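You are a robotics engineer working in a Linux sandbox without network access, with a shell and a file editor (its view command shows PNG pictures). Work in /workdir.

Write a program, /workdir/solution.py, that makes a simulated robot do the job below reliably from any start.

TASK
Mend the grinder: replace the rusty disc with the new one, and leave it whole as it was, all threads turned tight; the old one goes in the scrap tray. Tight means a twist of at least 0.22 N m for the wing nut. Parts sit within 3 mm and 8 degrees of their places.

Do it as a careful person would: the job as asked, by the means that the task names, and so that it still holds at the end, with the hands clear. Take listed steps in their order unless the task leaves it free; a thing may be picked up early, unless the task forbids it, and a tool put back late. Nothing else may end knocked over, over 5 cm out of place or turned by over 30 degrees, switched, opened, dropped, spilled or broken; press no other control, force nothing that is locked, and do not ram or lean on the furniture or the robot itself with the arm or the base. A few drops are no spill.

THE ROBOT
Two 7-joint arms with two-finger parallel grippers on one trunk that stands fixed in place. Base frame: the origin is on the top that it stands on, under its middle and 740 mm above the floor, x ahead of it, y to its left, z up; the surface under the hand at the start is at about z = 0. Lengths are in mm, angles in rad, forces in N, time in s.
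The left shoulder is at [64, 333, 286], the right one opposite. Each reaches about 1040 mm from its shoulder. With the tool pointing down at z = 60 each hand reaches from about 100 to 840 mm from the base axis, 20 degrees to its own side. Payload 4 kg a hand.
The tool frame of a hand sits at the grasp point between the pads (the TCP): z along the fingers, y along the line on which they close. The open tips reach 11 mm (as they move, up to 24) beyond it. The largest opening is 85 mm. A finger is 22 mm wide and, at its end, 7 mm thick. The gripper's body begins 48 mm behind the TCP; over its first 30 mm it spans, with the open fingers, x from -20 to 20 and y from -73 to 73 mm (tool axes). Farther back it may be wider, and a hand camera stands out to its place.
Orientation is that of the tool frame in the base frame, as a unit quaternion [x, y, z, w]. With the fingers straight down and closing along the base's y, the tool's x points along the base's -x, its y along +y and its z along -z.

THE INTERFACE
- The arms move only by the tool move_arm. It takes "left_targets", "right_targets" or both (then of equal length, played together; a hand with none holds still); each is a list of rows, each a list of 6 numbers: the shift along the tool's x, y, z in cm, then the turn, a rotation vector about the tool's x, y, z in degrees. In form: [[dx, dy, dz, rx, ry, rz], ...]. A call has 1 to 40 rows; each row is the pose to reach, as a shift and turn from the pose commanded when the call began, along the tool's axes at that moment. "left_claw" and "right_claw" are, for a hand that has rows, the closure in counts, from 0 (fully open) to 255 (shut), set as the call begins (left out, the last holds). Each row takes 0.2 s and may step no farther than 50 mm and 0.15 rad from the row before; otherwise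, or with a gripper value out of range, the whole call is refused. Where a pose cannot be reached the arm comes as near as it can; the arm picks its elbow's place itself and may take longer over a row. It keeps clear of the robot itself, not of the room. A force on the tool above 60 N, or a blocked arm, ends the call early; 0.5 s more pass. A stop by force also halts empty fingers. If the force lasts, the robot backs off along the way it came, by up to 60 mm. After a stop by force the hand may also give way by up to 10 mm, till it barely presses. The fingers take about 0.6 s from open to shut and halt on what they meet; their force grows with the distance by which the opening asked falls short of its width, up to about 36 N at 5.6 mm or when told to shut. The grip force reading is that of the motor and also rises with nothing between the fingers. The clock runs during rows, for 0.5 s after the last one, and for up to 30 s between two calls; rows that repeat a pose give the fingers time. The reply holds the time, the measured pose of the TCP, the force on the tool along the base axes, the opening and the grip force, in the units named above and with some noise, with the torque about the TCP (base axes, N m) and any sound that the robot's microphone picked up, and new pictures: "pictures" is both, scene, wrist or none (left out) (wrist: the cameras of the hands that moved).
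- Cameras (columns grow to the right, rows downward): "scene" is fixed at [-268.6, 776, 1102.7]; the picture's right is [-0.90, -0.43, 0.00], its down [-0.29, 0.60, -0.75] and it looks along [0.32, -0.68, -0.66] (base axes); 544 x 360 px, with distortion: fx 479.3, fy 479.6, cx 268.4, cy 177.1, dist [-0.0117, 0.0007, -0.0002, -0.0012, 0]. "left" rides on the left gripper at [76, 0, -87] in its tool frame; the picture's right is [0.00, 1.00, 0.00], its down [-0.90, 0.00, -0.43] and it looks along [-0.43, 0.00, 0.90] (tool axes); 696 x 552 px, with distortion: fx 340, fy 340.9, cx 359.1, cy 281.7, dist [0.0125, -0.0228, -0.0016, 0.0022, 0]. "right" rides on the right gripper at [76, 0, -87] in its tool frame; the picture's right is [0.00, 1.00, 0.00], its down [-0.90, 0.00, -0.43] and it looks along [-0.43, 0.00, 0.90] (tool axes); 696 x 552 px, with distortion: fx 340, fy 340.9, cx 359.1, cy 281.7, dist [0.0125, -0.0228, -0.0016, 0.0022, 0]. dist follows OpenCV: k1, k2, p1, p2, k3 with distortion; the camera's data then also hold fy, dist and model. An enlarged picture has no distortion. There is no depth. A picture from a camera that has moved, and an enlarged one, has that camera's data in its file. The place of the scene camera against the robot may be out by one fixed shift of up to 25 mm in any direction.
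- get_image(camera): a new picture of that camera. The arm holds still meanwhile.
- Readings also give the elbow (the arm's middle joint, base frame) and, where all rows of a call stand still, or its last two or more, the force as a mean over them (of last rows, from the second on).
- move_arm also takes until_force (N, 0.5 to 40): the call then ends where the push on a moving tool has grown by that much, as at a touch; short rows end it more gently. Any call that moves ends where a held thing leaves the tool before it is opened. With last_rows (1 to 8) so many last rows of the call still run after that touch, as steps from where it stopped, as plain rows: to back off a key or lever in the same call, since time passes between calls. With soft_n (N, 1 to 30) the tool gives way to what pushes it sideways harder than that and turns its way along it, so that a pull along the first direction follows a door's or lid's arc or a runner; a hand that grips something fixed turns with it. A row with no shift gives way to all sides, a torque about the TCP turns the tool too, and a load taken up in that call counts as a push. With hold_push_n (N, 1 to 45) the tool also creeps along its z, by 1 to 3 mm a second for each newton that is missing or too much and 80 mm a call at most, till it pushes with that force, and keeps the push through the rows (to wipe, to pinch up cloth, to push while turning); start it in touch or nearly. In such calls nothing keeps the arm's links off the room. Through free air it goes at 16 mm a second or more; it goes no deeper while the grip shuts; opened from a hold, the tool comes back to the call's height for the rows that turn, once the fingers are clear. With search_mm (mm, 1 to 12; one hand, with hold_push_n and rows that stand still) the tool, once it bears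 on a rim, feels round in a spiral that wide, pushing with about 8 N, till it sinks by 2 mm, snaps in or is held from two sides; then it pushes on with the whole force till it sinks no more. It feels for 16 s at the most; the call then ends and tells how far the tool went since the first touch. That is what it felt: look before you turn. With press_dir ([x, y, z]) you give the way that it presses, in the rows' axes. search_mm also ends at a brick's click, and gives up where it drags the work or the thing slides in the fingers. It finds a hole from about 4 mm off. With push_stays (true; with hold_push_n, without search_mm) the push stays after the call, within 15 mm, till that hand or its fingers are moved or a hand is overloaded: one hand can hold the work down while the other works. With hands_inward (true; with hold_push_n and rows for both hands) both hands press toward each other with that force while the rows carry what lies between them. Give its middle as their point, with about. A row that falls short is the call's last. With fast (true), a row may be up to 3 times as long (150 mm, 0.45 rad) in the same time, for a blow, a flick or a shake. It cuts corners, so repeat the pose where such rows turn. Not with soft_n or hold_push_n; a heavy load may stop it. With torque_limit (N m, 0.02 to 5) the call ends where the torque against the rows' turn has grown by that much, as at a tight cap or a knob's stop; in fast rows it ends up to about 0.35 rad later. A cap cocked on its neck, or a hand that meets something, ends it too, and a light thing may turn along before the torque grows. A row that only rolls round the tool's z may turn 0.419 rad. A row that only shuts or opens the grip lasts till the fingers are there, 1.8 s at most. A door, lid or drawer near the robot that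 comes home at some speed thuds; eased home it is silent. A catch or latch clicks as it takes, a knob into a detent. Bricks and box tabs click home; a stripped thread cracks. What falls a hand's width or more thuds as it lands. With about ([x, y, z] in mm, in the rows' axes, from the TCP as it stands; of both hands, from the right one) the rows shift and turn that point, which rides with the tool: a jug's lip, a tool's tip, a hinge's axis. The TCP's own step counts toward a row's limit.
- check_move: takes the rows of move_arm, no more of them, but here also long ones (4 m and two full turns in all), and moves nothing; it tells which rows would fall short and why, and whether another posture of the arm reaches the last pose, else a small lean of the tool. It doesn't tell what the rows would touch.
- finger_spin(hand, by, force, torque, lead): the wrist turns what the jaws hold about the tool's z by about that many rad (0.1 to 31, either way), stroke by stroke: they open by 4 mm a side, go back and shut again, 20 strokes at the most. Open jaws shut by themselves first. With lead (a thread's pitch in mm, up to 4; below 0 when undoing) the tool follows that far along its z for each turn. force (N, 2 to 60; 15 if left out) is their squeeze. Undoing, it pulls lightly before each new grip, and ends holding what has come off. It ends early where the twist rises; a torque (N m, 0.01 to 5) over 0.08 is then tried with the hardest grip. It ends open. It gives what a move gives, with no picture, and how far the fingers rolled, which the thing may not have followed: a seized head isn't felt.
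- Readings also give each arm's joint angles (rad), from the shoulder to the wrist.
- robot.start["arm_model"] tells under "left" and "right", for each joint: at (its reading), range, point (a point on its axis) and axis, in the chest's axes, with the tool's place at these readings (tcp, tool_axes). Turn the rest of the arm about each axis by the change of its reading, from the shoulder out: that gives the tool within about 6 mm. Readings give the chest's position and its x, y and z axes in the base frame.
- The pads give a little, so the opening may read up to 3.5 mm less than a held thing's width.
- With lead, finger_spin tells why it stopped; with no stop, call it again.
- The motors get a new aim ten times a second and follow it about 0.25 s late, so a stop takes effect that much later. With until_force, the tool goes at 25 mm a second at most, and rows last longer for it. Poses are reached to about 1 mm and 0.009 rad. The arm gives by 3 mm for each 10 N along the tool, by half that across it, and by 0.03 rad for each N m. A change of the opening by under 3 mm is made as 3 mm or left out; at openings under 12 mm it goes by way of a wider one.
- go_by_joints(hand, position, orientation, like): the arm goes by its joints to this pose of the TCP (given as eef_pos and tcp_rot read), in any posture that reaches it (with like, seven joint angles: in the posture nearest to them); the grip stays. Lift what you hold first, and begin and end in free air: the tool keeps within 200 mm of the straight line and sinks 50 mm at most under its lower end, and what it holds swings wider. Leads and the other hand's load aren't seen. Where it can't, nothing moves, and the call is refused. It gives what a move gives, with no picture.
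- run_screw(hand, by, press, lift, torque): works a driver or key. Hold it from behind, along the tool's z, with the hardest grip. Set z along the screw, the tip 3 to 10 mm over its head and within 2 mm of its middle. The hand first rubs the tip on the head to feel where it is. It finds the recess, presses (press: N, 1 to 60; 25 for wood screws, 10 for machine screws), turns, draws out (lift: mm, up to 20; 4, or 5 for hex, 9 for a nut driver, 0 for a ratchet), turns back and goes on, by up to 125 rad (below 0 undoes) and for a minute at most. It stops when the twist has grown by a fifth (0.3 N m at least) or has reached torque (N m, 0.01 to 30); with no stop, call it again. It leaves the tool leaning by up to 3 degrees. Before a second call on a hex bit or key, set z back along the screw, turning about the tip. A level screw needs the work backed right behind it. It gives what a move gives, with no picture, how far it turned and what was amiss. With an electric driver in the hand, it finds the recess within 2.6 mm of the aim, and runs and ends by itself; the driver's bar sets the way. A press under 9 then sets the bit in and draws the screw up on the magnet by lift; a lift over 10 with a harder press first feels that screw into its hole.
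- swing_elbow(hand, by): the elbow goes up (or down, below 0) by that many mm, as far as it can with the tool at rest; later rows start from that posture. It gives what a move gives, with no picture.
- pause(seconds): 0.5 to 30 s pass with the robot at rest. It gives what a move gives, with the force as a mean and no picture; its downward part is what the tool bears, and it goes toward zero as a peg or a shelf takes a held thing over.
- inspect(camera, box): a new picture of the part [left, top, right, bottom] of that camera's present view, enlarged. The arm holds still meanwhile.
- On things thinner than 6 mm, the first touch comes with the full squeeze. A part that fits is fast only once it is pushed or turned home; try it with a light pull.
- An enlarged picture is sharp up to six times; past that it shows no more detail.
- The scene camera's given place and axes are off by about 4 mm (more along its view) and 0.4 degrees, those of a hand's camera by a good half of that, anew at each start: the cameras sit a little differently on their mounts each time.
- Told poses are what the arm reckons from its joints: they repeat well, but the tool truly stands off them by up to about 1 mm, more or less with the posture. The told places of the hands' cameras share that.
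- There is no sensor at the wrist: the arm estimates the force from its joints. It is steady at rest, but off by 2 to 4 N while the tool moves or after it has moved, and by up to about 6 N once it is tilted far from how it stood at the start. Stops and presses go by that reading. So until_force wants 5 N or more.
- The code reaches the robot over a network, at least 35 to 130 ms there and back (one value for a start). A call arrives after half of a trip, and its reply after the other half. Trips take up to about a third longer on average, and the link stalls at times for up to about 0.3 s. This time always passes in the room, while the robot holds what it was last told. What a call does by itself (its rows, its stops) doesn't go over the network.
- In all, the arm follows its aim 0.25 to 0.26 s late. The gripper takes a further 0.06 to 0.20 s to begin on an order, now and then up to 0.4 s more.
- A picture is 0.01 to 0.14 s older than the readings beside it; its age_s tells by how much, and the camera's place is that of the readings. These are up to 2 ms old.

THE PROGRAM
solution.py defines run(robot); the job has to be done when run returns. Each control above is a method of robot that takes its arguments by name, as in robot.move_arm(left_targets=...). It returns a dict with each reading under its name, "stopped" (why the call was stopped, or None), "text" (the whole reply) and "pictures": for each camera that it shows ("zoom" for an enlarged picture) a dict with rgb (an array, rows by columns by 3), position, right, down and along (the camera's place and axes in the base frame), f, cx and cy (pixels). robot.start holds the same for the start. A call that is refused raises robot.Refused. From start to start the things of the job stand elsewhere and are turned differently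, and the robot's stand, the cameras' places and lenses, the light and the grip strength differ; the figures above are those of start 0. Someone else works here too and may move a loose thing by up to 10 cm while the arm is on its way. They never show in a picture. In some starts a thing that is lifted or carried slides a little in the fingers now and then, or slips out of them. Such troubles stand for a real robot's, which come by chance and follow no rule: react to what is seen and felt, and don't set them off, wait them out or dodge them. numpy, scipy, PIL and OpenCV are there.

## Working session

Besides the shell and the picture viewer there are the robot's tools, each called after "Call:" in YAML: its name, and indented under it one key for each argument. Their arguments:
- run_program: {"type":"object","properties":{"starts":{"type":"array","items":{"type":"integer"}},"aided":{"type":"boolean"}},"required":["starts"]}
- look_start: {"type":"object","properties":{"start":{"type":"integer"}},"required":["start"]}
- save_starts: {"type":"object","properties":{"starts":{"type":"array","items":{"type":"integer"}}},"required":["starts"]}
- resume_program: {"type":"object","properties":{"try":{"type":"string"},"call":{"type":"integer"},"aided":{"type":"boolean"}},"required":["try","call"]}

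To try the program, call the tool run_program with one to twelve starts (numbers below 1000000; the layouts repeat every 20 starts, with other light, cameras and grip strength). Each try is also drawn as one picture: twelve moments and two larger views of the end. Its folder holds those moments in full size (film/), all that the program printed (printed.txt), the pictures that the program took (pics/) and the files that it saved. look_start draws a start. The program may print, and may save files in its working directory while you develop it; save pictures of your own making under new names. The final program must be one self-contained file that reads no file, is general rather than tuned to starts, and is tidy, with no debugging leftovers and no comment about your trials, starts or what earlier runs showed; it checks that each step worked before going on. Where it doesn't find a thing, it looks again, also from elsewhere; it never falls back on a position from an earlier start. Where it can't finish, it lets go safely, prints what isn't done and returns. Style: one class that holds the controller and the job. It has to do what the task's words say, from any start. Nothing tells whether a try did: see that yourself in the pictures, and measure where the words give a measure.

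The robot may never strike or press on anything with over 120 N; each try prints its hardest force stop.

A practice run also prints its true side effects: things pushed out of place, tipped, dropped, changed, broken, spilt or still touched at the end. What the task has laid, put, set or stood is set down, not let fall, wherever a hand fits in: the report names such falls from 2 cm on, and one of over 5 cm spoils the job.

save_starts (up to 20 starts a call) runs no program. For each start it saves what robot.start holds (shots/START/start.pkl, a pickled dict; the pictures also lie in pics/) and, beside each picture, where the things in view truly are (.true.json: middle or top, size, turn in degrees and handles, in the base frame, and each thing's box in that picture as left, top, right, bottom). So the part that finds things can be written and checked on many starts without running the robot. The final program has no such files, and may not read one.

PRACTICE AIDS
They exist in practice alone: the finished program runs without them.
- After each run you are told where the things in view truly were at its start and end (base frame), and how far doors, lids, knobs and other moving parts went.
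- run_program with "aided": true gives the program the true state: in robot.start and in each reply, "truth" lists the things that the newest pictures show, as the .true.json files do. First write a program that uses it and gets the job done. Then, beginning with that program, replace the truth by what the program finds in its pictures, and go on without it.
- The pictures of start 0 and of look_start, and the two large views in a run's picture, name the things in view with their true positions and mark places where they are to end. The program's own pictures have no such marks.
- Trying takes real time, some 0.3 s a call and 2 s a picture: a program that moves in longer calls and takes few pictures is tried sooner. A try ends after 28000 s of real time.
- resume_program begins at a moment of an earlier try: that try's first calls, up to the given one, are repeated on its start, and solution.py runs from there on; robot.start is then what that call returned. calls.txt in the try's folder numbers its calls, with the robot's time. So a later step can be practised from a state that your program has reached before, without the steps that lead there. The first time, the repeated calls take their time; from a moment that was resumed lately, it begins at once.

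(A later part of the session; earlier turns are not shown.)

```bash
cd /workdir && cat src/c_motion.py
```

```text
def make_part(name, shape, marks, period, radius, seat=None, grip=0.0, width=0.0, peek=(0, 0, 0)):
    """What is known of a thing.

    marks: (colour, points) that a picture of it shows; period: the turn after which it looks
    the same; seat: its place on the grinder; grip: the TCP's height over its foot; width: the
    opening that holds it; peek: where the hand waits, from the seat, to see past it.
    """
    return {"name": name, "shape": shape, "marks": marks, "period": period, "radius": radius,
            "seat": seat, "grip": grip, "width": width, "peek": peek,
            "pose": None, "quality": 0.0, "mounted": False, "grasp": None}


def make_nut(name, x):
    marks = [("metal", np.vstack([ring(5.5, 8, sides=8), block((-17, -12, 12, 17), (0,), (12, 18))])),
             ("plain", np.vstack([block((-20, -8, 8, 20), (-17, 17), (5,)),
                                  block((-32, 32), (-6, 6), (10,))]))]
    return make_part(name, nut_shape(), marks, 180, 21, pose_at(x, 0, NUT_Z), 26, 16.3, (20, 0, 25))


def make_bridge():
    marks = [("metal", block(np.linspace(-80, 80, 11), (-7, 0, 7), (9,))),
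             ("plain", np.vstack([block((-80, -55, -30, 30, 55, 80), (-22, 22), (5,)),
                                  block((-96, 96), (-8, 0, 8), (5,))]))]
    return make_part("bridge", bridge_shape(), marks, 180, 87, pose_at(z=BRIDGE_Z), 55, 7.7, (0, 30, 38))


def make_disc(name, colour):
    marks = [(colour, np.vstack([ring(24, 12, sides=8), ring(41, 8, sides=16)])),
             ("plain", ring(57, 4, sides=24))]
    return make_part(name, disc_shape(), marks, 90, 48, pose_at(z=DISC_Z), 41, 29.7, (55, 0, 65))


def make_tray():
    def border(x, y, z):
        return np.vstack([block(np.linspace(-x, x, 5), (-y, y), (z,)),
                          block((-x, x), np.linspace(-y, y, 5)[1:-1], (z,))])

    marks = [("red", border(74, 64, 35)), ("not red", border(100, 90, 25))]
    return make_part("scrap tray", tray_shape(), marks, 180, 113)


def make_grinder():
    """The whole grinder as it stands at the start."""
    shape = union((frame_shape(), np.eye(4)), (disc_shape(), pose_at(z=DISC_Z)),
                  (bridge_shape(), pose_at(z=BRIDGE_Z)))
    marks = [("rust", block((-22, -8, 8, 22), (-36, -27, 27, 36), (110,))),
             ("metal", block(np.linspace(-80, 80, 11), (-6, 6), (138,)))]
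    return make_part("grinder", shape, marks, 180, 125)


# ---------------------------------------------------------------- the robot

HANDS = ("left", "right")
OPEN, AJAR, SHUT = 0, 90, 255
FLIP = np.diag([-1.0, 1.0, -1.0, 1.0])
CELL = 10.0
LAYERS = np.arange(5.0, 290.0, 20.0)
CORNER = np.array([-400.0, -900.0])
CELLS = (135, 180)
ON_A_PLANE = (3, 3, 0.3, 0.1, 0.1, 8)


class GrinderMender:
    """Controller of the two arms, their eyes and the job."""

    def __init__(self, robot):
        self.robot = robot
        self.state = robot.start
        self.aim = {hand: self.hand_pose(hand) for hand in HANDS}
        self.base, self.sense = {}, {}
        for hand in HANDS:
            model = robot.start["arm_model"][hand]
            self.base[hand] = np.add(model["point"][0], robot.start["chest position"])[:2]
            self.sense[hand] = np.sign(model["axis"][6][2])
        self.posts = [np.zeros(2), *self.base.values()]
        self.mount, self.correction, self.wood = {}, {}, {}
        cells = np.stack(np.meshgrid(*map(np.arange, CELLS), indexing="ij"), axis=-1)
        self.ground = CORNER + CELL * cells
        self.seen = np.zeros((*CELLS, len(LAYERS)), bool)
        self.free = np.zeros_like(self.seen)
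        self.heights = self.margins = self.open_above = None

        self.frame = frame_shape()
        self.grinder, self.tray, self.bridge = make_grinder(), make_tray(), make_bridge()
        self.rusty, self.new = make_disc("rusty disc", "rust"), make_disc("new disc", "metal")
        self.nuts = [make_nut("first wing nut", STUD_X), make_nut("second wing nut", -STUD_X)]
        self.parts = [*self.nuts, self.bridge, self.rusty, self.new]
        for part in (*self.nuts, self.bridge, self.rusty):
            part["mounted"] = True
        self.hand = None
        self.held = None

    # ------------------------------------------------------------ readings

    def hand_pose(self, hand):
        tool = pose_at(*self.state[f"{hand}_eef_pos"])
        tool[:3, :3] = Rotation.from_quat(self.state[f"{hand}_tcp_rot"]).as_matrix()
        return tool @ FLIP

    def opening(self, hand):
        return self.state[f"{hand}_opening"]

    def twist(self, hand, pose=None):
        """How far the wrist is rolled from the middle of its range, now or at that pose."""
        if pose is None:
            return self.sense[hand] * np.degrees(self.state[f"{hand}_joint angles"][6])
        return wrapped(yaw_of(pose) - bearing(self.base[hand], pose[:2, 3]) - 180)

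    def twisted(self, hand, point, twist):
        """The upright hand pose at this point that rolls the wrist so far."""
        return pose_at(*point, yaw=bearing(self.base[hand], point) + 180 + twist)

    # ------------------------------------------------------------ moving

    def rows(self, hand, poses):
        back = FLIP @ np.linalg.inv(self.aim[hand])
        steps = [back @ pose @ FLIP for pose in poses]
        return {f"{hand}_targets": [
            np.r_[step[:3, 3] / 10, Rotation.from_matrix(step[:3, :3]).as_rotvec(degrees=True)].tolist()
            for step in steps]}

    def play(self, poses, claw=None, hand=None, **options):
        """Take a hand through these poses. Returns why it stopped short, or None."""
        hand = hand or self.hand
        if claw is not None:
            options[f"{hand}_claw"] = claw
        for first in range(0, len(poses), 40):
            chunk = poses[first:first + 40]
            self.state = self.robot.move_arm(**self.rows(hand, chunk), **options)
            self.aim[hand] = chunk[-1]
            stop = self.state["stopped"] or ("out of reach" in self.state["text"] and "out of reach")
            if stop or "hold_push_n" in options:
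                self.aim[hand] = self.hand_pose(hand)
            if self.held and hand == self.hand and self.opening(hand) < 1.5:
                name, self.held = self.held["name"], None
                raise RuntimeError(f"the {name} slipped out of the fingers")
            if stop:
                return stop
        return None

    def follow(self, poses, claw=None, hand=None):
        stop = self.play(poses, claw, hand)
        if stop:
            raise RuntimeError(f"the arm did not get through ({stop})")

    def go(self, pose, claw=None, step=45.0):
        self.follow(glide(self.aim[self.hand], pose, step), claw)

    def rise(self, by, step=20.0):
        self.go(shifted(self.aim[self.hand], z=by), step=step)

    def grip(self, claw):
        self.follow([self.aim[self.hand]], claw)

    def settle(self, pose, claw=None):
        """Go to a pose and correct what the readings show to be left over at the finger tips."""
        self.go(pose, claw, step=25.0)
        for _ in range(3):
            miss = moved(pose, [0, 0, -25]) - moved(self.hand_pose(self.hand), [0, 0, -25])
            if np.linalg.norm(miss * [1, 1, 0.4]) < 0.55:
                break
            self.go(shifted(self.aim[self.hand], *0.7 * miss))

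    def lower(self, depth, force=6.0):
        """Go down gently till something bears the hand. Returns how far it got."""
        top = self.hand_pose(self.hand)[2, 3]
        aim = self.aim[self.hand]
        self.play(glide(aim, shifted(aim, z=-depth), max(2.0, depth / 12)), until_force=force)
        return top - self.hand_pose(self.hand)[2, 3]

    def rolled(self, start, angle):
        """Poses that roll the hand about its own axis."""
        count = max(1, int(np.ceil(abs(angle) / 10.01)))
        return [start @ pose_at(yaw=angle * k / count) for k in range(1, count + 1)]

    def track(self, start, end, count=2):
        """A level way between two points that bends round the trunk and the arms' bases."""
        points = np.linspace(start, end, max(count, int(np.linalg.norm(end - start) // 28) + 2))
        for post in self.posts:
            keep = min(230.0, np.linalg.norm(start - post), np.linalg.norm(end - post))
            away = points - post
            distance = np.linalg.norm(away, axis=1, keepdims=True) + 1e-6
            points = post + away * np.maximum(1, keep / distance)
        return points

    def route(self, hand, goal):
        """Poses that take a hand to the goal, no higher than what stands in the way calls for."""
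        start = self.aim[hand]
        sweep = wrapped(bearing(self.base[hand], goal[:2, 3]) - bearing(self.base[hand], start[:2, 3]))
        turn = self.twist(hand, goal) - self.twist(hand) + sweep
        turn += wrapped(yaw_of(goal) - yaw_of(start) - turn)
        track = self.track(start[:2, 3], goal[:2, 3], int(abs(turn) / 7.9) + 2)
        reach, hang = 55, 25
        if self.held and hand == self.hand:
            reach, hang = max(55, self.held["radius"] + 15), self.held["grip"] + 5
        levels = np.maximum(self.height_near(track, reach) + hang + 15, self.height_near(track, 120) - 25)
        levels = np.maximum(levels, min(start[2, 3], goal[2, 3]))
        levels[[0, -1]] = np.maximum(levels[[0, -1]], [start[2, 3], goal[2, 3]])
        heights = np.max(levels - 1.2 * np.linalg.norm(track[:, None] - track, axis=2), axis=1)
        lean = pose_at(yaw=-yaw_of(start)) @ shifted(start, *-start[:3, 3])
        marks = [pose_at(*point, z, yaw_of(start) + turn * share) @ lean
                 for point, z, share in zip(track, heights, np.linspace(0, 1, len(track)))]
        poses = []
        for one, other in zip([start] + marks, marks + [goal]):
            if not np.allclose(one, other, atol=1e-6):
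                poses += glide(one, other)
        return poses or [goal]

    def travel(self, goal, claw=None, hand=None):
        self.follow(self.route(hand or self.hand, goal), claw, hand)

    def reachable(self, hand, poses):
        picked = poses[::-1][::len(poses) // 40 + 1][::-1]
        return "every row is in reach" in self.robot.check_move(**self.rows(hand, picked))["text"]

    def choose(self, hand, options, limit=14):
        """The cheapest of the (cost, poses, ...) options whose poses the hand can go through."""
        def cost(option):
            first = option[1][0]
            twist = self.twist(hand, first)
            return (option[0] + 0.1 * abs(twist - self.twist(hand)) + 0.1 * abs(twist)
                    + 3 * max(0, abs(twist) - 145) + 3 * max(map(self.crowding, option[1][::3])))

        for option in sorted(options, key=cost)[:limit]:
            if self.reachable(hand, self.route(hand, option[1][0]) + option[1][1:]):
                return option
        return None

    def make_room(self, hand, places):
        """Move the other hand away from where this one is going to work."""
        idle = HANDS[1 - HANDS.index(hand)]
        shares = np.linspace(0.4, 1, 5)[:, None]
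        base, now = self.base[idle], self.aim[idle][:2, 3]
        work = np.vstack([self.base[hand] + shares * (place - self.base[hand]) for place in places])

        def room(point):
            arm = base + shares * (point - base)
            return min(330.0, np.linalg.norm(arm[:, None] - work, axis=2).min())

        options = []
        for radius in (240, 320, 420):
            for point in base + ring(radius, 0, sides=24)[:, :2]:
                track = self.track(now, point)
                margins = self.on_map(self.margins, track)
                if (room(point) > room(now) + 25 and np.linalg.norm(point) > 230 and margins[-1] > 140
                        and margins.min() >= min(140, margins[0]) - 10
                        and abs(bearing(base, point)) < 125):
                    pose = self.twisted(idle, (*point, 420), np.clip(self.twist(idle), -150, 150))
                    options.append((0.15 * np.linalg.norm(point - now) - room(point), [pose]))
        option = self.choose(idle, options, limit=6)
        if option:
            self.travel(option[1][0], hand=idle)

    def hands_for(self, places):
        """The hands, that one first which lies best for these places."""
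        def strain(hand):
            reach = np.linalg.norm(np.array(places) - self.base[hand], axis=1)
            awkward = np.maximum(0, reach - 560) + 4 * np.maximum(0, 225 - reach)
            return np.max(0.2 * reach + awkward) - 60 * (hand == self.hand)

        return sorted(HANDS, key=strain)
```

```bash
cd /workdir && cat src/d_vision.py src/e_find.py
```

```text
    # ------------------------------------------------------------ pictures

    def make_view(self, picture, hand=None):
        """An undistorted picture with its camera; a hand's camera gets its calibration."""
        rgb = np.ascontiguousarray(picture["rgb"])
        matrix = np.array([[picture["f"], 0, picture["cx"]],
                           [0, picture.get("fy", picture["f"]), picture["cy"]], [0, 0, 1]])
        if "dist" in picture:
            rgb = cv2.undistort(rgb, matrix, np.array(picture["dist"], float))
        camera = np.eye(4)
        axes = np.c_[picture["right"], picture["down"], picture["along"]]
        camera[:3, :3] = Rotation.from_matrix(axes).as_matrix()
        camera[:3, 3] = picture["position"]
        view = {"rgb": rgb.astype(np.float32), "matrix": matrix, "camera": camera, "blockers": []}
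        if hand in self.mount:
            view["camera"] = camera @ self.correction[hand]
            view["tool"] = view["camera"] @ np.linalg.inv(self.mount[hand])
            planes = [ConvexHull(body).equations for body in finger_bodies(self.opening(hand))]
            view["blockers"] = [({"planes": planes}, view["tool"])]
        return view

    @staticmethod
    def project(view, points):
        """Pixels and depths of points of the base frame."""
        local = (np.asarray(points, float) - view["camera"][:3, 3]) @ view["camera"][:3, :3]
        depth = np.maximum(local[..., 2], 1e-3)
        return (local[..., :2] / depth[..., None] * np.diag(view["matrix"])[:2]
                + view["matrix"][:2, 2]), depth

    @staticmethod
    def hidden(eye, points, things):
        """Which points have one of the (shape, pose) things between them and the eye."""
        result = np.zeros(len(points), bool)
        for shape, pose in things:
            back = np.linalg.inv(pose)
            start = moved(back, points)
            ray = moved(back, eye) - start
            for planes in shape["planes"]:
                height = start @ planes[:, :3].T + planes[:, 3] + 0.1
                slope = ray @ planes[:, :3].T
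                cut = -height / np.where(np.abs(slope) < 1e-9, 1e-9, slope)
                enter = np.where(slope < 0, cut, 0).max(axis=1)
                leave = np.where(slope >= 0, cut, 1).min(axis=1)
                result |= enter < leave
        return result

    def outline(self, view, shape, pose, others=()):
        """Indices of the model's edge samples that this view shows."""
        eye = view["camera"][:3, 3]
        sight = moved(np.linalg.inv(pose), eye) - shape["points"]
        one = np.sum(sight * shape["one"], axis=1) >= 0
        other = np.sum(sight * shape["other"], axis=1) >= 0
        points = moved(pose, shape["points"])
        pixels, _ = self.project(view, points)
        inside = np.all((pixels > 3) & (pixels < np.array(view["rgb"].shape[1::-1]) - 4), axis=1)
        index = np.flatnonzero(inside & ((one != other) | (shape["sharp"] & one)))
        return index[~self.hidden(eye, points[index], [(shape, pose), *others, *view["blockers"]])]

    def edge_search(self, view, shape, pose, reach, others=()):
        """For each visible edge sample, the picture's edges that cross its normal within reach."""
        index = self.outline(view, shape, pose, others)
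        if len(index) < 8:
            return None
        points = moved(pose, shape["points"][index])
        pixels, depth = self.project(view, points)
        along = self.project(view, points + 0.1 * shape["tangents"][index] @ pose[:3, :3].T)[0] - pixels
        scale = view["matrix"][0, 0] / depth
        length = np.linalg.norm(along, axis=1) + 1e-9
        along /= length[:, None]
        normal = along[:, ::-1] * [1, -1]
        span = max(reach * np.median(scale), 3.0)
        stride = max(0.5, span / 24)
        steps = np.arange(-np.ceil(span / stride) - 3, np.ceil(span / stride) + 4) * stride
        profile = 0
        for side in np.array([-1.0, -0.5, 0.0, 0.5, 1.0]) * max(1.0, 0.3 * np.median(scale)):
            at = (pixels + side * along)[:, None] + steps[None, :, None] * normal[:, None]
            at = at.astype(np.float32)
            profile = profile + cv2.remap(view["rgb"], at[..., 0], at[..., 1], cv2.INTER_LINEAR,
                                          borderMode=cv2.BORDER_REPLICATE) / 5
        blur = max(1.0, 0.9 / stride)
        slope = ndimage.gaussian_filter1d(profile, blur, axis=1, order=1, mode="nearest") * blur * 2.5
        grey = slope.mean(axis=2, keepdims=True)
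        contrast = np.sqrt(grey[..., 0] ** 2 + 4 * np.mean((slope - grey) ** 2, axis=2))
        contrast /= 20 + 0.5 * profile.mean(axis=(1, 2))[:, None]
        before, here, after = contrast[:, :-2], contrast[:, 1:-1], contrast[:, 2:]
        peak = (here > before) & (here >= after) & (here > 0.04)
        offset = steps[1:-1] + stride * 0.5 * (before - after) / np.minimum(before - 2 * here + after, -1e-6) * peak
        return {"view": view, "points": shape["points"][index], "pixels": pixels, "normal": normal,
                "scale": scale, "offset": offset, "strength": peak * here / (here + 0.25),
                "weights": shape["weights"][index] * np.minimum(1, length / scale * 10)}

    def support(self, views, shape, pose, others=(), slack=0.35):
        """Share (0 to 1) of the model's visible edges that the pictures bear out."""
        found = total = 0.0
        for view in views:
            seen = self.edge_search(view, shape, pose, 3 * slack, others)
            if seen is not None:
                width = np.maximum(slack * seen["scale"], 0.8)[:, None]
                match = np.minimum(1, 2.5 * seen["strength"]) * np.exp(-0.5 * (seen["offset"] / width) ** 2)
                found += seen["weights"] @ match.max(axis=1)
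                total += seen["weights"].sum()
        return found / total if total else 0.0

    def fit(self, views, shape, pose, spread, reach=4.0, others=(), pivot=None):
        """Move a model onto the pictures' edges.

        spread says how far it may be off: mm along and degrees about the base axes.
        """
        spread = np.array(spread, float) * np.r_[1, 1, 1, np.radians([1, 1, 1])]
        pivot = pose[:3, 3] if pivot is None else pivot
        start, change = pose, np.zeros(6)

        def changed(by):
            motion = np.eye(4)
            motion[:3, :3] = Rotation.from_rotvec(by[3:] * spread[3:]).as_matrix()
            motion[:3, 3] = pivot + by[:3] * spread[:3] - motion[:3, :3] @ pivot
            return motion @ start

        def across(seen, at):
            pixels = self.project(seen["view"], moved(at, seen["points"]))[0]
            return np.sum((pixels - seen["pixels"]) * seen["normal"], axis=1)

        while reach > 0.3:
            searches = [self.edge_search(view, shape, pose, reach, others) for view in views]
            searches = [seen for seen in searches if seen is not None]
            nudged = [changed(change + 0.01 * axis) for axis in np.eye(6)]
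            slopes = [np.stack([across(seen, at) for at in nudged], axis=1) / 0.01 for seen in searches]
            step = np.zeros(6)
            for width in reach * np.array([0.5, 0.5, 0.4, 0.4, 0.3, 0.3]):
                normal_matrix, pull = np.eye(6), -(change + step)
                for seen, slope in zip(searches, slopes):
                    sigma = np.maximum(width * seen["scale"], 0.6)
                    miss = seen["offset"] - (slope @ step)[:, None]
                    belief = seen["strength"] ** 2 * np.exp(-0.5 * (miss / sigma[:, None]) ** 2)
                    belief /= belief.sum(axis=1, keepdims=True) + 0.04
                    weights = 0.3 * seen["weights"] / sigma ** 2
                    normal_matrix += slope.T @ (slope * (weights * belief.sum(axis=1))[:, None])
                    pull += slope.T @ (weights * np.sum(belief * miss, axis=1))
                step += np.linalg.solve(normal_matrix, pull)
            change += step
            pose = changed(change)
            reach *= 0.65
        return pose

    def calibrate(self, hand):
        """Find how a hand's camera really sits from the picture of its open finger pads."""
        if self.opening(hand) < 84:
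            self.follow([self.aim[hand]], OPEN, hand)
        view = self.make_view(self.robot.get_image(camera=hand)["pictures"][hand])
        told = np.linalg.inv(self.hand_pose(hand) @ FLIP) @ view["camera"]
        view["camera"] = told
        pads = self.fit([view], pad_shape(), np.eye(4), (2, 2, 2, 0.25, 0.25, 0.25), 6, pivot=told[:3, 3])
        if self.support([view], pad_shape(), pads) < 0.6:
            pads = np.eye(4)
        self.mount[hand] = np.linalg.inv(pads) @ told
        self.correction[hand] = np.linalg.inv(told) @ self.mount[hand]

    def look(self, camera):
        """A whole picture, sorted by colour; what it shows of the bench goes into the map."""
        view = self.make_view(self.robot.get_image(camera=camera)["pictures"][camera], camera)
        self.sort_colours(view, camera)
        if camera in HANDS:
            self.map_bench(view)
        return view

    def close_up(self, points):
        """An enlarged picture of these points from the working hand."""
        pixels = self.project(self.lens(), points)[0]
        size = np.array(self.robot.start["pictures"][self.hand]["rgb"].shape[1::-1])
        low, high = np.clip(pixels.min(axis=0) - 12, 0, size), np.clip(pixels.max(axis=0) + 12, 0, size)
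        extent = size * np.clip(np.max((high - low) / size), 1 / 6, 1)
        low = np.clip((low + high - extent) / 2, 0, size - extent)
        reply = self.robot.inspect(camera=self.hand, box=[int(edge) for edge in (*low, *low + extent)])
        return self.make_view(reply["pictures"]["zoom"], self.hand)

    def lens(self):
        """The working hand's camera where it is now, without a picture."""
        picture = self.robot.start["pictures"][self.hand]
        return {"camera": self.hand_pose(self.hand) @ FLIP @ self.mount[self.hand],
                "matrix": np.array([[picture["f"], 0, picture["cx"]], [0, picture["f"], picture["cy"]]])}

    def sort_colours(self, view, camera):
        """Tell wood, metal, rust and red apart by their tint against the bench's own."""
        logs = np.log(cv2.GaussianBlur(view["rgb"], (0, 0), 0.8) + 4)
        tints = np.stack([logs[..., 0] - logs[..., 1], logs[..., 1] - logs[..., 2], logs.mean(axis=2)])
        like_wood = (np.abs(tints[0] - 0.3) < 0.2) & (np.abs(tints[1] - 0.5) < 0.2) & (tints[2] > 3.7)
        if like_wood.sum() > self.wood.get(camera, (0,))[0]:
            self.wood[camera] = like_wood.sum(), np.median(tints[:, like_wood], axis=1)
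        wood_tint = self.wood[camera][1] if camera in self.wood else np.array([0.28, 0.42, 4.6])
        red, yellow, light = tints - wood_tint[:, None, None]
        colours = {"wood": (np.abs(red) < 0.09) & (yellow > -0.11) & (yellow < 0.25) & (light > -1.1),
                   "metal": (red < -0.15) & (yellow < -0.24) & (light > -1.2),
                   "rust": (red > 0.15) & (red < 0.55) & (yellow < 0.02) & (yellow > -0.4),
                   "red": red > 0.6}
        colours["plain"] = ~colours["metal"] & ~colours["rust"]
        colours["not red"] = ~colours["red"]
        for name, mask in (("bench", colours["wood"]), ("low", ~colours["metal"] & (light > -1.1))):
            colours[name] = ndimage.binary_erosion(ndimage.binary_opening(mask, iterations=6), iterations=2)
        rows, columns = np.mgrid[3:red.shape[0]:6, 3:red.shape[1]:6]
        rays = np.c_[columns.ravel(), rows.ravel(), np.ones(rows.size)] @ np.linalg.inv(view["matrix"]).T
        covered = self.hidden(view["camera"][:3, 3], moved(view["camera"], 400 * rays),
                              view["blockers"] + (self.carried() if camera == self.hand else []))
        covered = ndimage.binary_dilation(covered.reshape(rows.shape)).astype(np.uint8)
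        view["clear"] = cv2.resize(covered, red.shape[::-1], interpolation=cv2.INTER_NEAREST) == 0
        view["colours"] = colours

    def shows(self, view, colour, points):
        """Which points the picture shows in this colour, and which it shows at all."""
        image = view["colours"][colour]
        pixels = np.round(self.project(view, points)[0]).astype(int)
        inside = np.all((pixels >= 0) & (pixels < image.shape[::-1]), axis=-1)
        pixels[~inside] = 0
        inside &= view["clear"][pixels[..., 1], pixels[..., 0]]
        return image[pixels[..., 1], pixels[..., 0]] & inside, inside

    # ------------------------------------------------------------ the map of the bench

    def map_bench(self, view):
        """Space is free wherever a picture shows bench behind it or, higher up, floor or tray."""
        for layer, z in enumerate(LAYERS):
            bare, inside = self.shows(view, "bench" if z < 90 else "low",
                                      np.dstack([self.ground, np.full(CELLS, z)]))
            self.seen[..., layer] |= inside
            self.free[..., layer] |= bare
        lowest = np.where(self.free.any(axis=2), LAYERS[self.free.argmax(axis=2)], LAYERS[-1])
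        self.heights = lowest - LAYERS[0]
        self.open_above = self.free[..., 0] & ~np.any(self.seen & ~self.free, axis=2)
        bench = np.zeros(CELLS, np.uint8)
        bare = np.argwhere(ndimage.binary_opening(self.free[..., 0], iterations=2))
        if len(bare):
            cv2.fillConvexPoly(bench, cv2.convexHull(bare[:, ::-1].astype(np.int32)), 1)
        self.margins = CELL * ndimage.distance_transform_edt(bench)

    @staticmethod
    def on_map(values, points):
        cells = np.round((np.asarray(points)[..., :2] - CORNER) / CELL).astype(int)
        cells = np.clip(cells, 0, np.array(CELLS) - 1)
        return values[cells[..., 0], cells[..., 1]]

    def near(self, values, points, radius):
        """The map's values within this distance of each point."""
        around = np.vstack([[0, 0, 0], *(ring(r, 0, sides=int(r / 2)) for r in np.arange(radius, 5, -15))])
        return self.on_map(values, np.asarray(points)[..., None, :2] + around[:, :2])

    def height_near(self, points, radius):
        return self.near(self.heights, points, radius).max(axis=-1)

    def crowding(self, pose):
        """How far the hand's camera or knuckles would reach into anything at this pose."""
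        points = moved(pose, np.vstack([block((-120, -95, -70), (-40, 0, 40), (60,)),
                                        block((-25, 25), (-85, 85), (40,))]))
        posts = np.linalg.norm(np.array(self.posts) - points[1, :2], axis=1).min()
        return max(0.0, np.max(self.on_map(self.heights, points) - points[:, 2])) + max(0.0, 130 - posts)

    # ------------------------------------------------------------ finding things

    def spot(self, view, part, near=None):
        """Where a whole picture shows this thing standing upright: (quality, pose)."""
        def match(colour, points):
            right, shown = self.shows(view, colour, places[:, None] + points)
            return right.sum(axis=1) / np.maximum(shown.sum(axis=1), 0.7 * len(points))

        step = np.clip(part["radius"] / 8, 3, 7)
        low, high = CORNER, CORNER + CELL * np.array(CELLS)
        if near is not None:
            low, high = near[:2, 3] - 150, near[:2, 3] + 150
        places = np.stack(np.meshgrid(np.arange(low[0], high[0], step), np.arange(low[1], high[1], step),
                                      [0.0]), axis=-1).reshape(-1, 3)
        places = places[self.on_map(self.margins, places) > 0]
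        taken = [(post, 90) for post in self.posts]
        if part in self.nuts:
            taken += [(nut["pose"][:2, 3], 15) for nut in self.nuts if nut is not part and not nut["mounted"]]
        for point, distance in taken:
            places = places[np.linalg.norm(places[:, :2] - point, axis=1) > distance]
        places = places[match(part["marks"][0][0], part["marks"][0][1][::3]) > 0.2]
        yaws = np.arange(0, 180, 10 if part["period"] == 180 else 180)
        scores = np.array([np.prod([match(colour, moved(pose_at(yaw=yaw), points))
                                    for colour, points in part["marks"]], axis=0) for yaw in yaws])
        best = 0.0, None
        for _ in range(5):
            if not scores.size or scores.max() < max(0.4, best[0]):
                break
            turn, index = np.unravel_index(scores.argmax(), scores.shape)
            pose = self.fit([view], part["shape"], pose_at(*places[index], yaws[turn]),
                            (8, 8, 0.3, 0.1, 0.1, 8), 1.5 * step, self.carried())
            quality = scores.max() * self.support([view], part["shape"], pose, self.carried(), 0.8)
            if quality > best[0]:
                best = quality, pose
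            scores[np.ix_(np.abs(wrapped(yaws - yaws[turn], 180)) < 35,
                          np.linalg.norm(places - places[index], axis=1) < part["radius"] / 2)] = 0
        return best

    def best_turn(self, view, part, pose, others=()):
        """The pose turned about its axis so that it matches the picture best."""
        turns = [pose @ pose_at(yaw=yaw) for yaw in np.arange(0, part["period"], 6)]
        return max(turns, key=lambda turned_pose: self.support([view], part["shape"], turned_pose, others, 0.7))

    def note_pose(self, part, pose):
        """Keep a thing's pose; of those that look the same, the one nearest to the last."""
        if part["pose"] is not None:
            turn = yaw_of(part["pose"]) - yaw_of(pose)
            pose = pose @ pose_at(yaw=turn - wrapped(turn, part["period"]))
        part["pose"] = pose

    def sight(self, part):
        """Look for a loose thing near where it was and measure it closely."""
        quality, pose = self.spot(self.look(self.hand), part, part["pose"])
        if quality < 0.2:
            return False
        shape, others = part["shape"], self.carried()
        view = self.close_up(moved(pose, shape["points"]))
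        pose = self.fit([view], shape, pose, ON_A_PLANE, 4, others)
        if part["period"] == 90:
            pose = self.fit([view], shape, self.best_turn(view, part, pose, others), ON_A_PLANE, 2, others)
        if self.support([view], shape, pose, others, 0.5) < 0.45:
            return False
        self.note_pose(part, pose)
        return True

    def carried(self):
        """The thing in the hand as a list of (shape, pose)."""
        return [(self.held["shape"], self.hand_pose(self.hand) @ self.held["grasp"])] if self.held else []

    def seat_of(self, part):
        return self.grinder["pose"] @ part["seat"]

    def assembly(self):
        """The grinder with the disc and bridge that are on it now, in its own frame."""
        return union((self.frame, np.eye(4)), *[(part["shape"], part["seat"]) for part in self.parts
                                                if part["mounted"] and part not in self.nuts])

    def sight_grinder(self, focus, radius):
        """Measure the grinder anew, as the working hand sees it round this pose."""
        shape = self.assembly()
        others = self.carried() + [(nut["shape"], nut["pose"]) for nut in self.nuts if nut["mounted"]]
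        view = self.close_up(moved(focus, turned([(radius, -10), (radius, 25)], sides=12)))
        pose = self.fit([view], shape, self.grinder["pose"], (1.5, 1.5, 0.3, 0.05, 0.05, 0.4), 4, others,
                        pivot=focus[:3, 3])
        if self.support([view], shape, pose, others, 0.5) < 0.4:
            raise RuntimeError("the grinder does not look as it should")
        self.grinder["pose"] = pose_at(*pose[:3, 3], yaw_of(pose))
        return view

    def sight_nut(self, nut):
        """Measure how high a nut sits on its stud and how it is turned."""
        view = self.sight_grinder(self.seat_of(nut), 45)
        others = [(self.assembly(), self.grinder["pose"])]
        pose = shifted(self.seat_of(nut), z=nut["pose"][2, 3] - NUT_Z)
        pose = self.fit([view], nut["shape"], self.best_turn(view, nut, pose, others),
                        (0.3, 0.3, 3, 0.2, 0.2, 6), 3, others)
        if self.support([view], nut["shape"], pose, others, 0.5) < 0.45:
            raise RuntimeError(f"the {nut['name']} is not on its stud")
        nut["pose"] = pose_at(*self.seat_of(nut)[:2, 3], pose[2, 3], yaw_of(pose))

    def sight_in_hand(self, spread, reach):
        """Measure how the held part lies in the fingers."""
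        part, hand = self.held, self.hand_pose(self.hand)
        view = self.close_up(moved(hand @ part["grasp"], part["shape"]["points"]))
        view["camera"] = FLIP @ self.mount[self.hand]
        view["blockers"] = [(shape, FLIP) for shape, _ in view["blockers"]]
        grasp = self.fit([view], part["shape"], part["grasp"], spread, reach, pivot=np.array([0, 0, -15.0]))
        if self.support([view], part["shape"], grasp, slack=0.5) < 0.4:
            raise RuntimeError(f"the {part['name']} does not lie well in the fingers")
        part["grasp"] = grasp

    def notice(self, view, things):
        for thing in things:
            quality, pose = self.spot(view, thing)
            if quality > max(0.3, thing["quality"]):
                thing["quality"], thing["pose"] = quality, pose

    def look_around(self, point, things):
        """Pictures all round from high over this point, by a hand that gets there."""
        for hand in self.hands_for([point]):
            self.make_room(hand, [point])
            poses = [self.twisted(hand, (*point, 420), twist) for twist in (-120, 0, 120)]
            views = []
            for pose in poses[::-1] if self.twist(hand) > 0 else poses:
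                if self.reachable(hand, self.route(hand, pose)):
                    self.hand = hand
                    self.travel(pose, OPEN)
                    views.append(self.look(hand))
                    self.notice(views[-1], things)
            if views:
                return views
        return []

    def vantage_points(self, centre):
        """Points over the bench to look from, the nearest to this one first and spread apart."""
        points = self.ground[self.margins > 150]
        points = points[(points[:, 0] > 150) & (np.linalg.norm(points, axis=1) < 750)]
        for post in self.posts:
            points = points[np.linalg.norm(points - post, axis=1) > 240]
        chosen = []
        while len(points) and len(chosen) < 5:
            chosen.append(points[np.linalg.norm(points - centre, axis=1).argmin()])
            points = points[np.linalg.norm(points - chosen[-1], axis=1) > 220]
        return chosen

    def survey(self):
        """Find the grinder, the new disc and the tray, and map the room round them."""
        things = [self.grinder, self.new, self.tray]
        for hand in HANDS:
            self.calibrate(hand)
        views = [self.look(hand) for hand in HANDS]
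        for hand in HANDS:
            side = np.sign(self.twist(hand))
            for twist in (50 * side, -70 * side):
                poses = self.rolled(self.aim[hand], twist - self.twist(hand))
                if self.reachable(hand, poses):
                    self.follow(poses, hand=hand)
                    views.append(self.look(hand))
        for view in views:
            self.notice(view, things)
        for thing in things:
            if thing["pose"] is None:
                self.search(thing)
        self.hand = None
        self.hand = self.hands_for([thing["pose"][:2, 3] for thing in things])[0]
        for part in self.parts:
            if part["mounted"]:
                part["pose"] = self.seat_of(part)

    def search(self, thing):
        """Look all over the bench for a thing, first where the scene camera hints at it."""
        hint = self.spot(self.look("scene"), thing)[1]
        last = [pose[:2, 3] for pose in (hint, thing["pose"], self.grinder["pose"]) if pose is not None]
        thing["quality"] = 0.0
        for point in self.vantage_points((last + [np.array([300.0, 0.0])])[0]):
            self.look_around(point, [thing])
            if thing["quality"]:
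                return
        raise RuntimeError(f"could not find the {thing['name']}")
```

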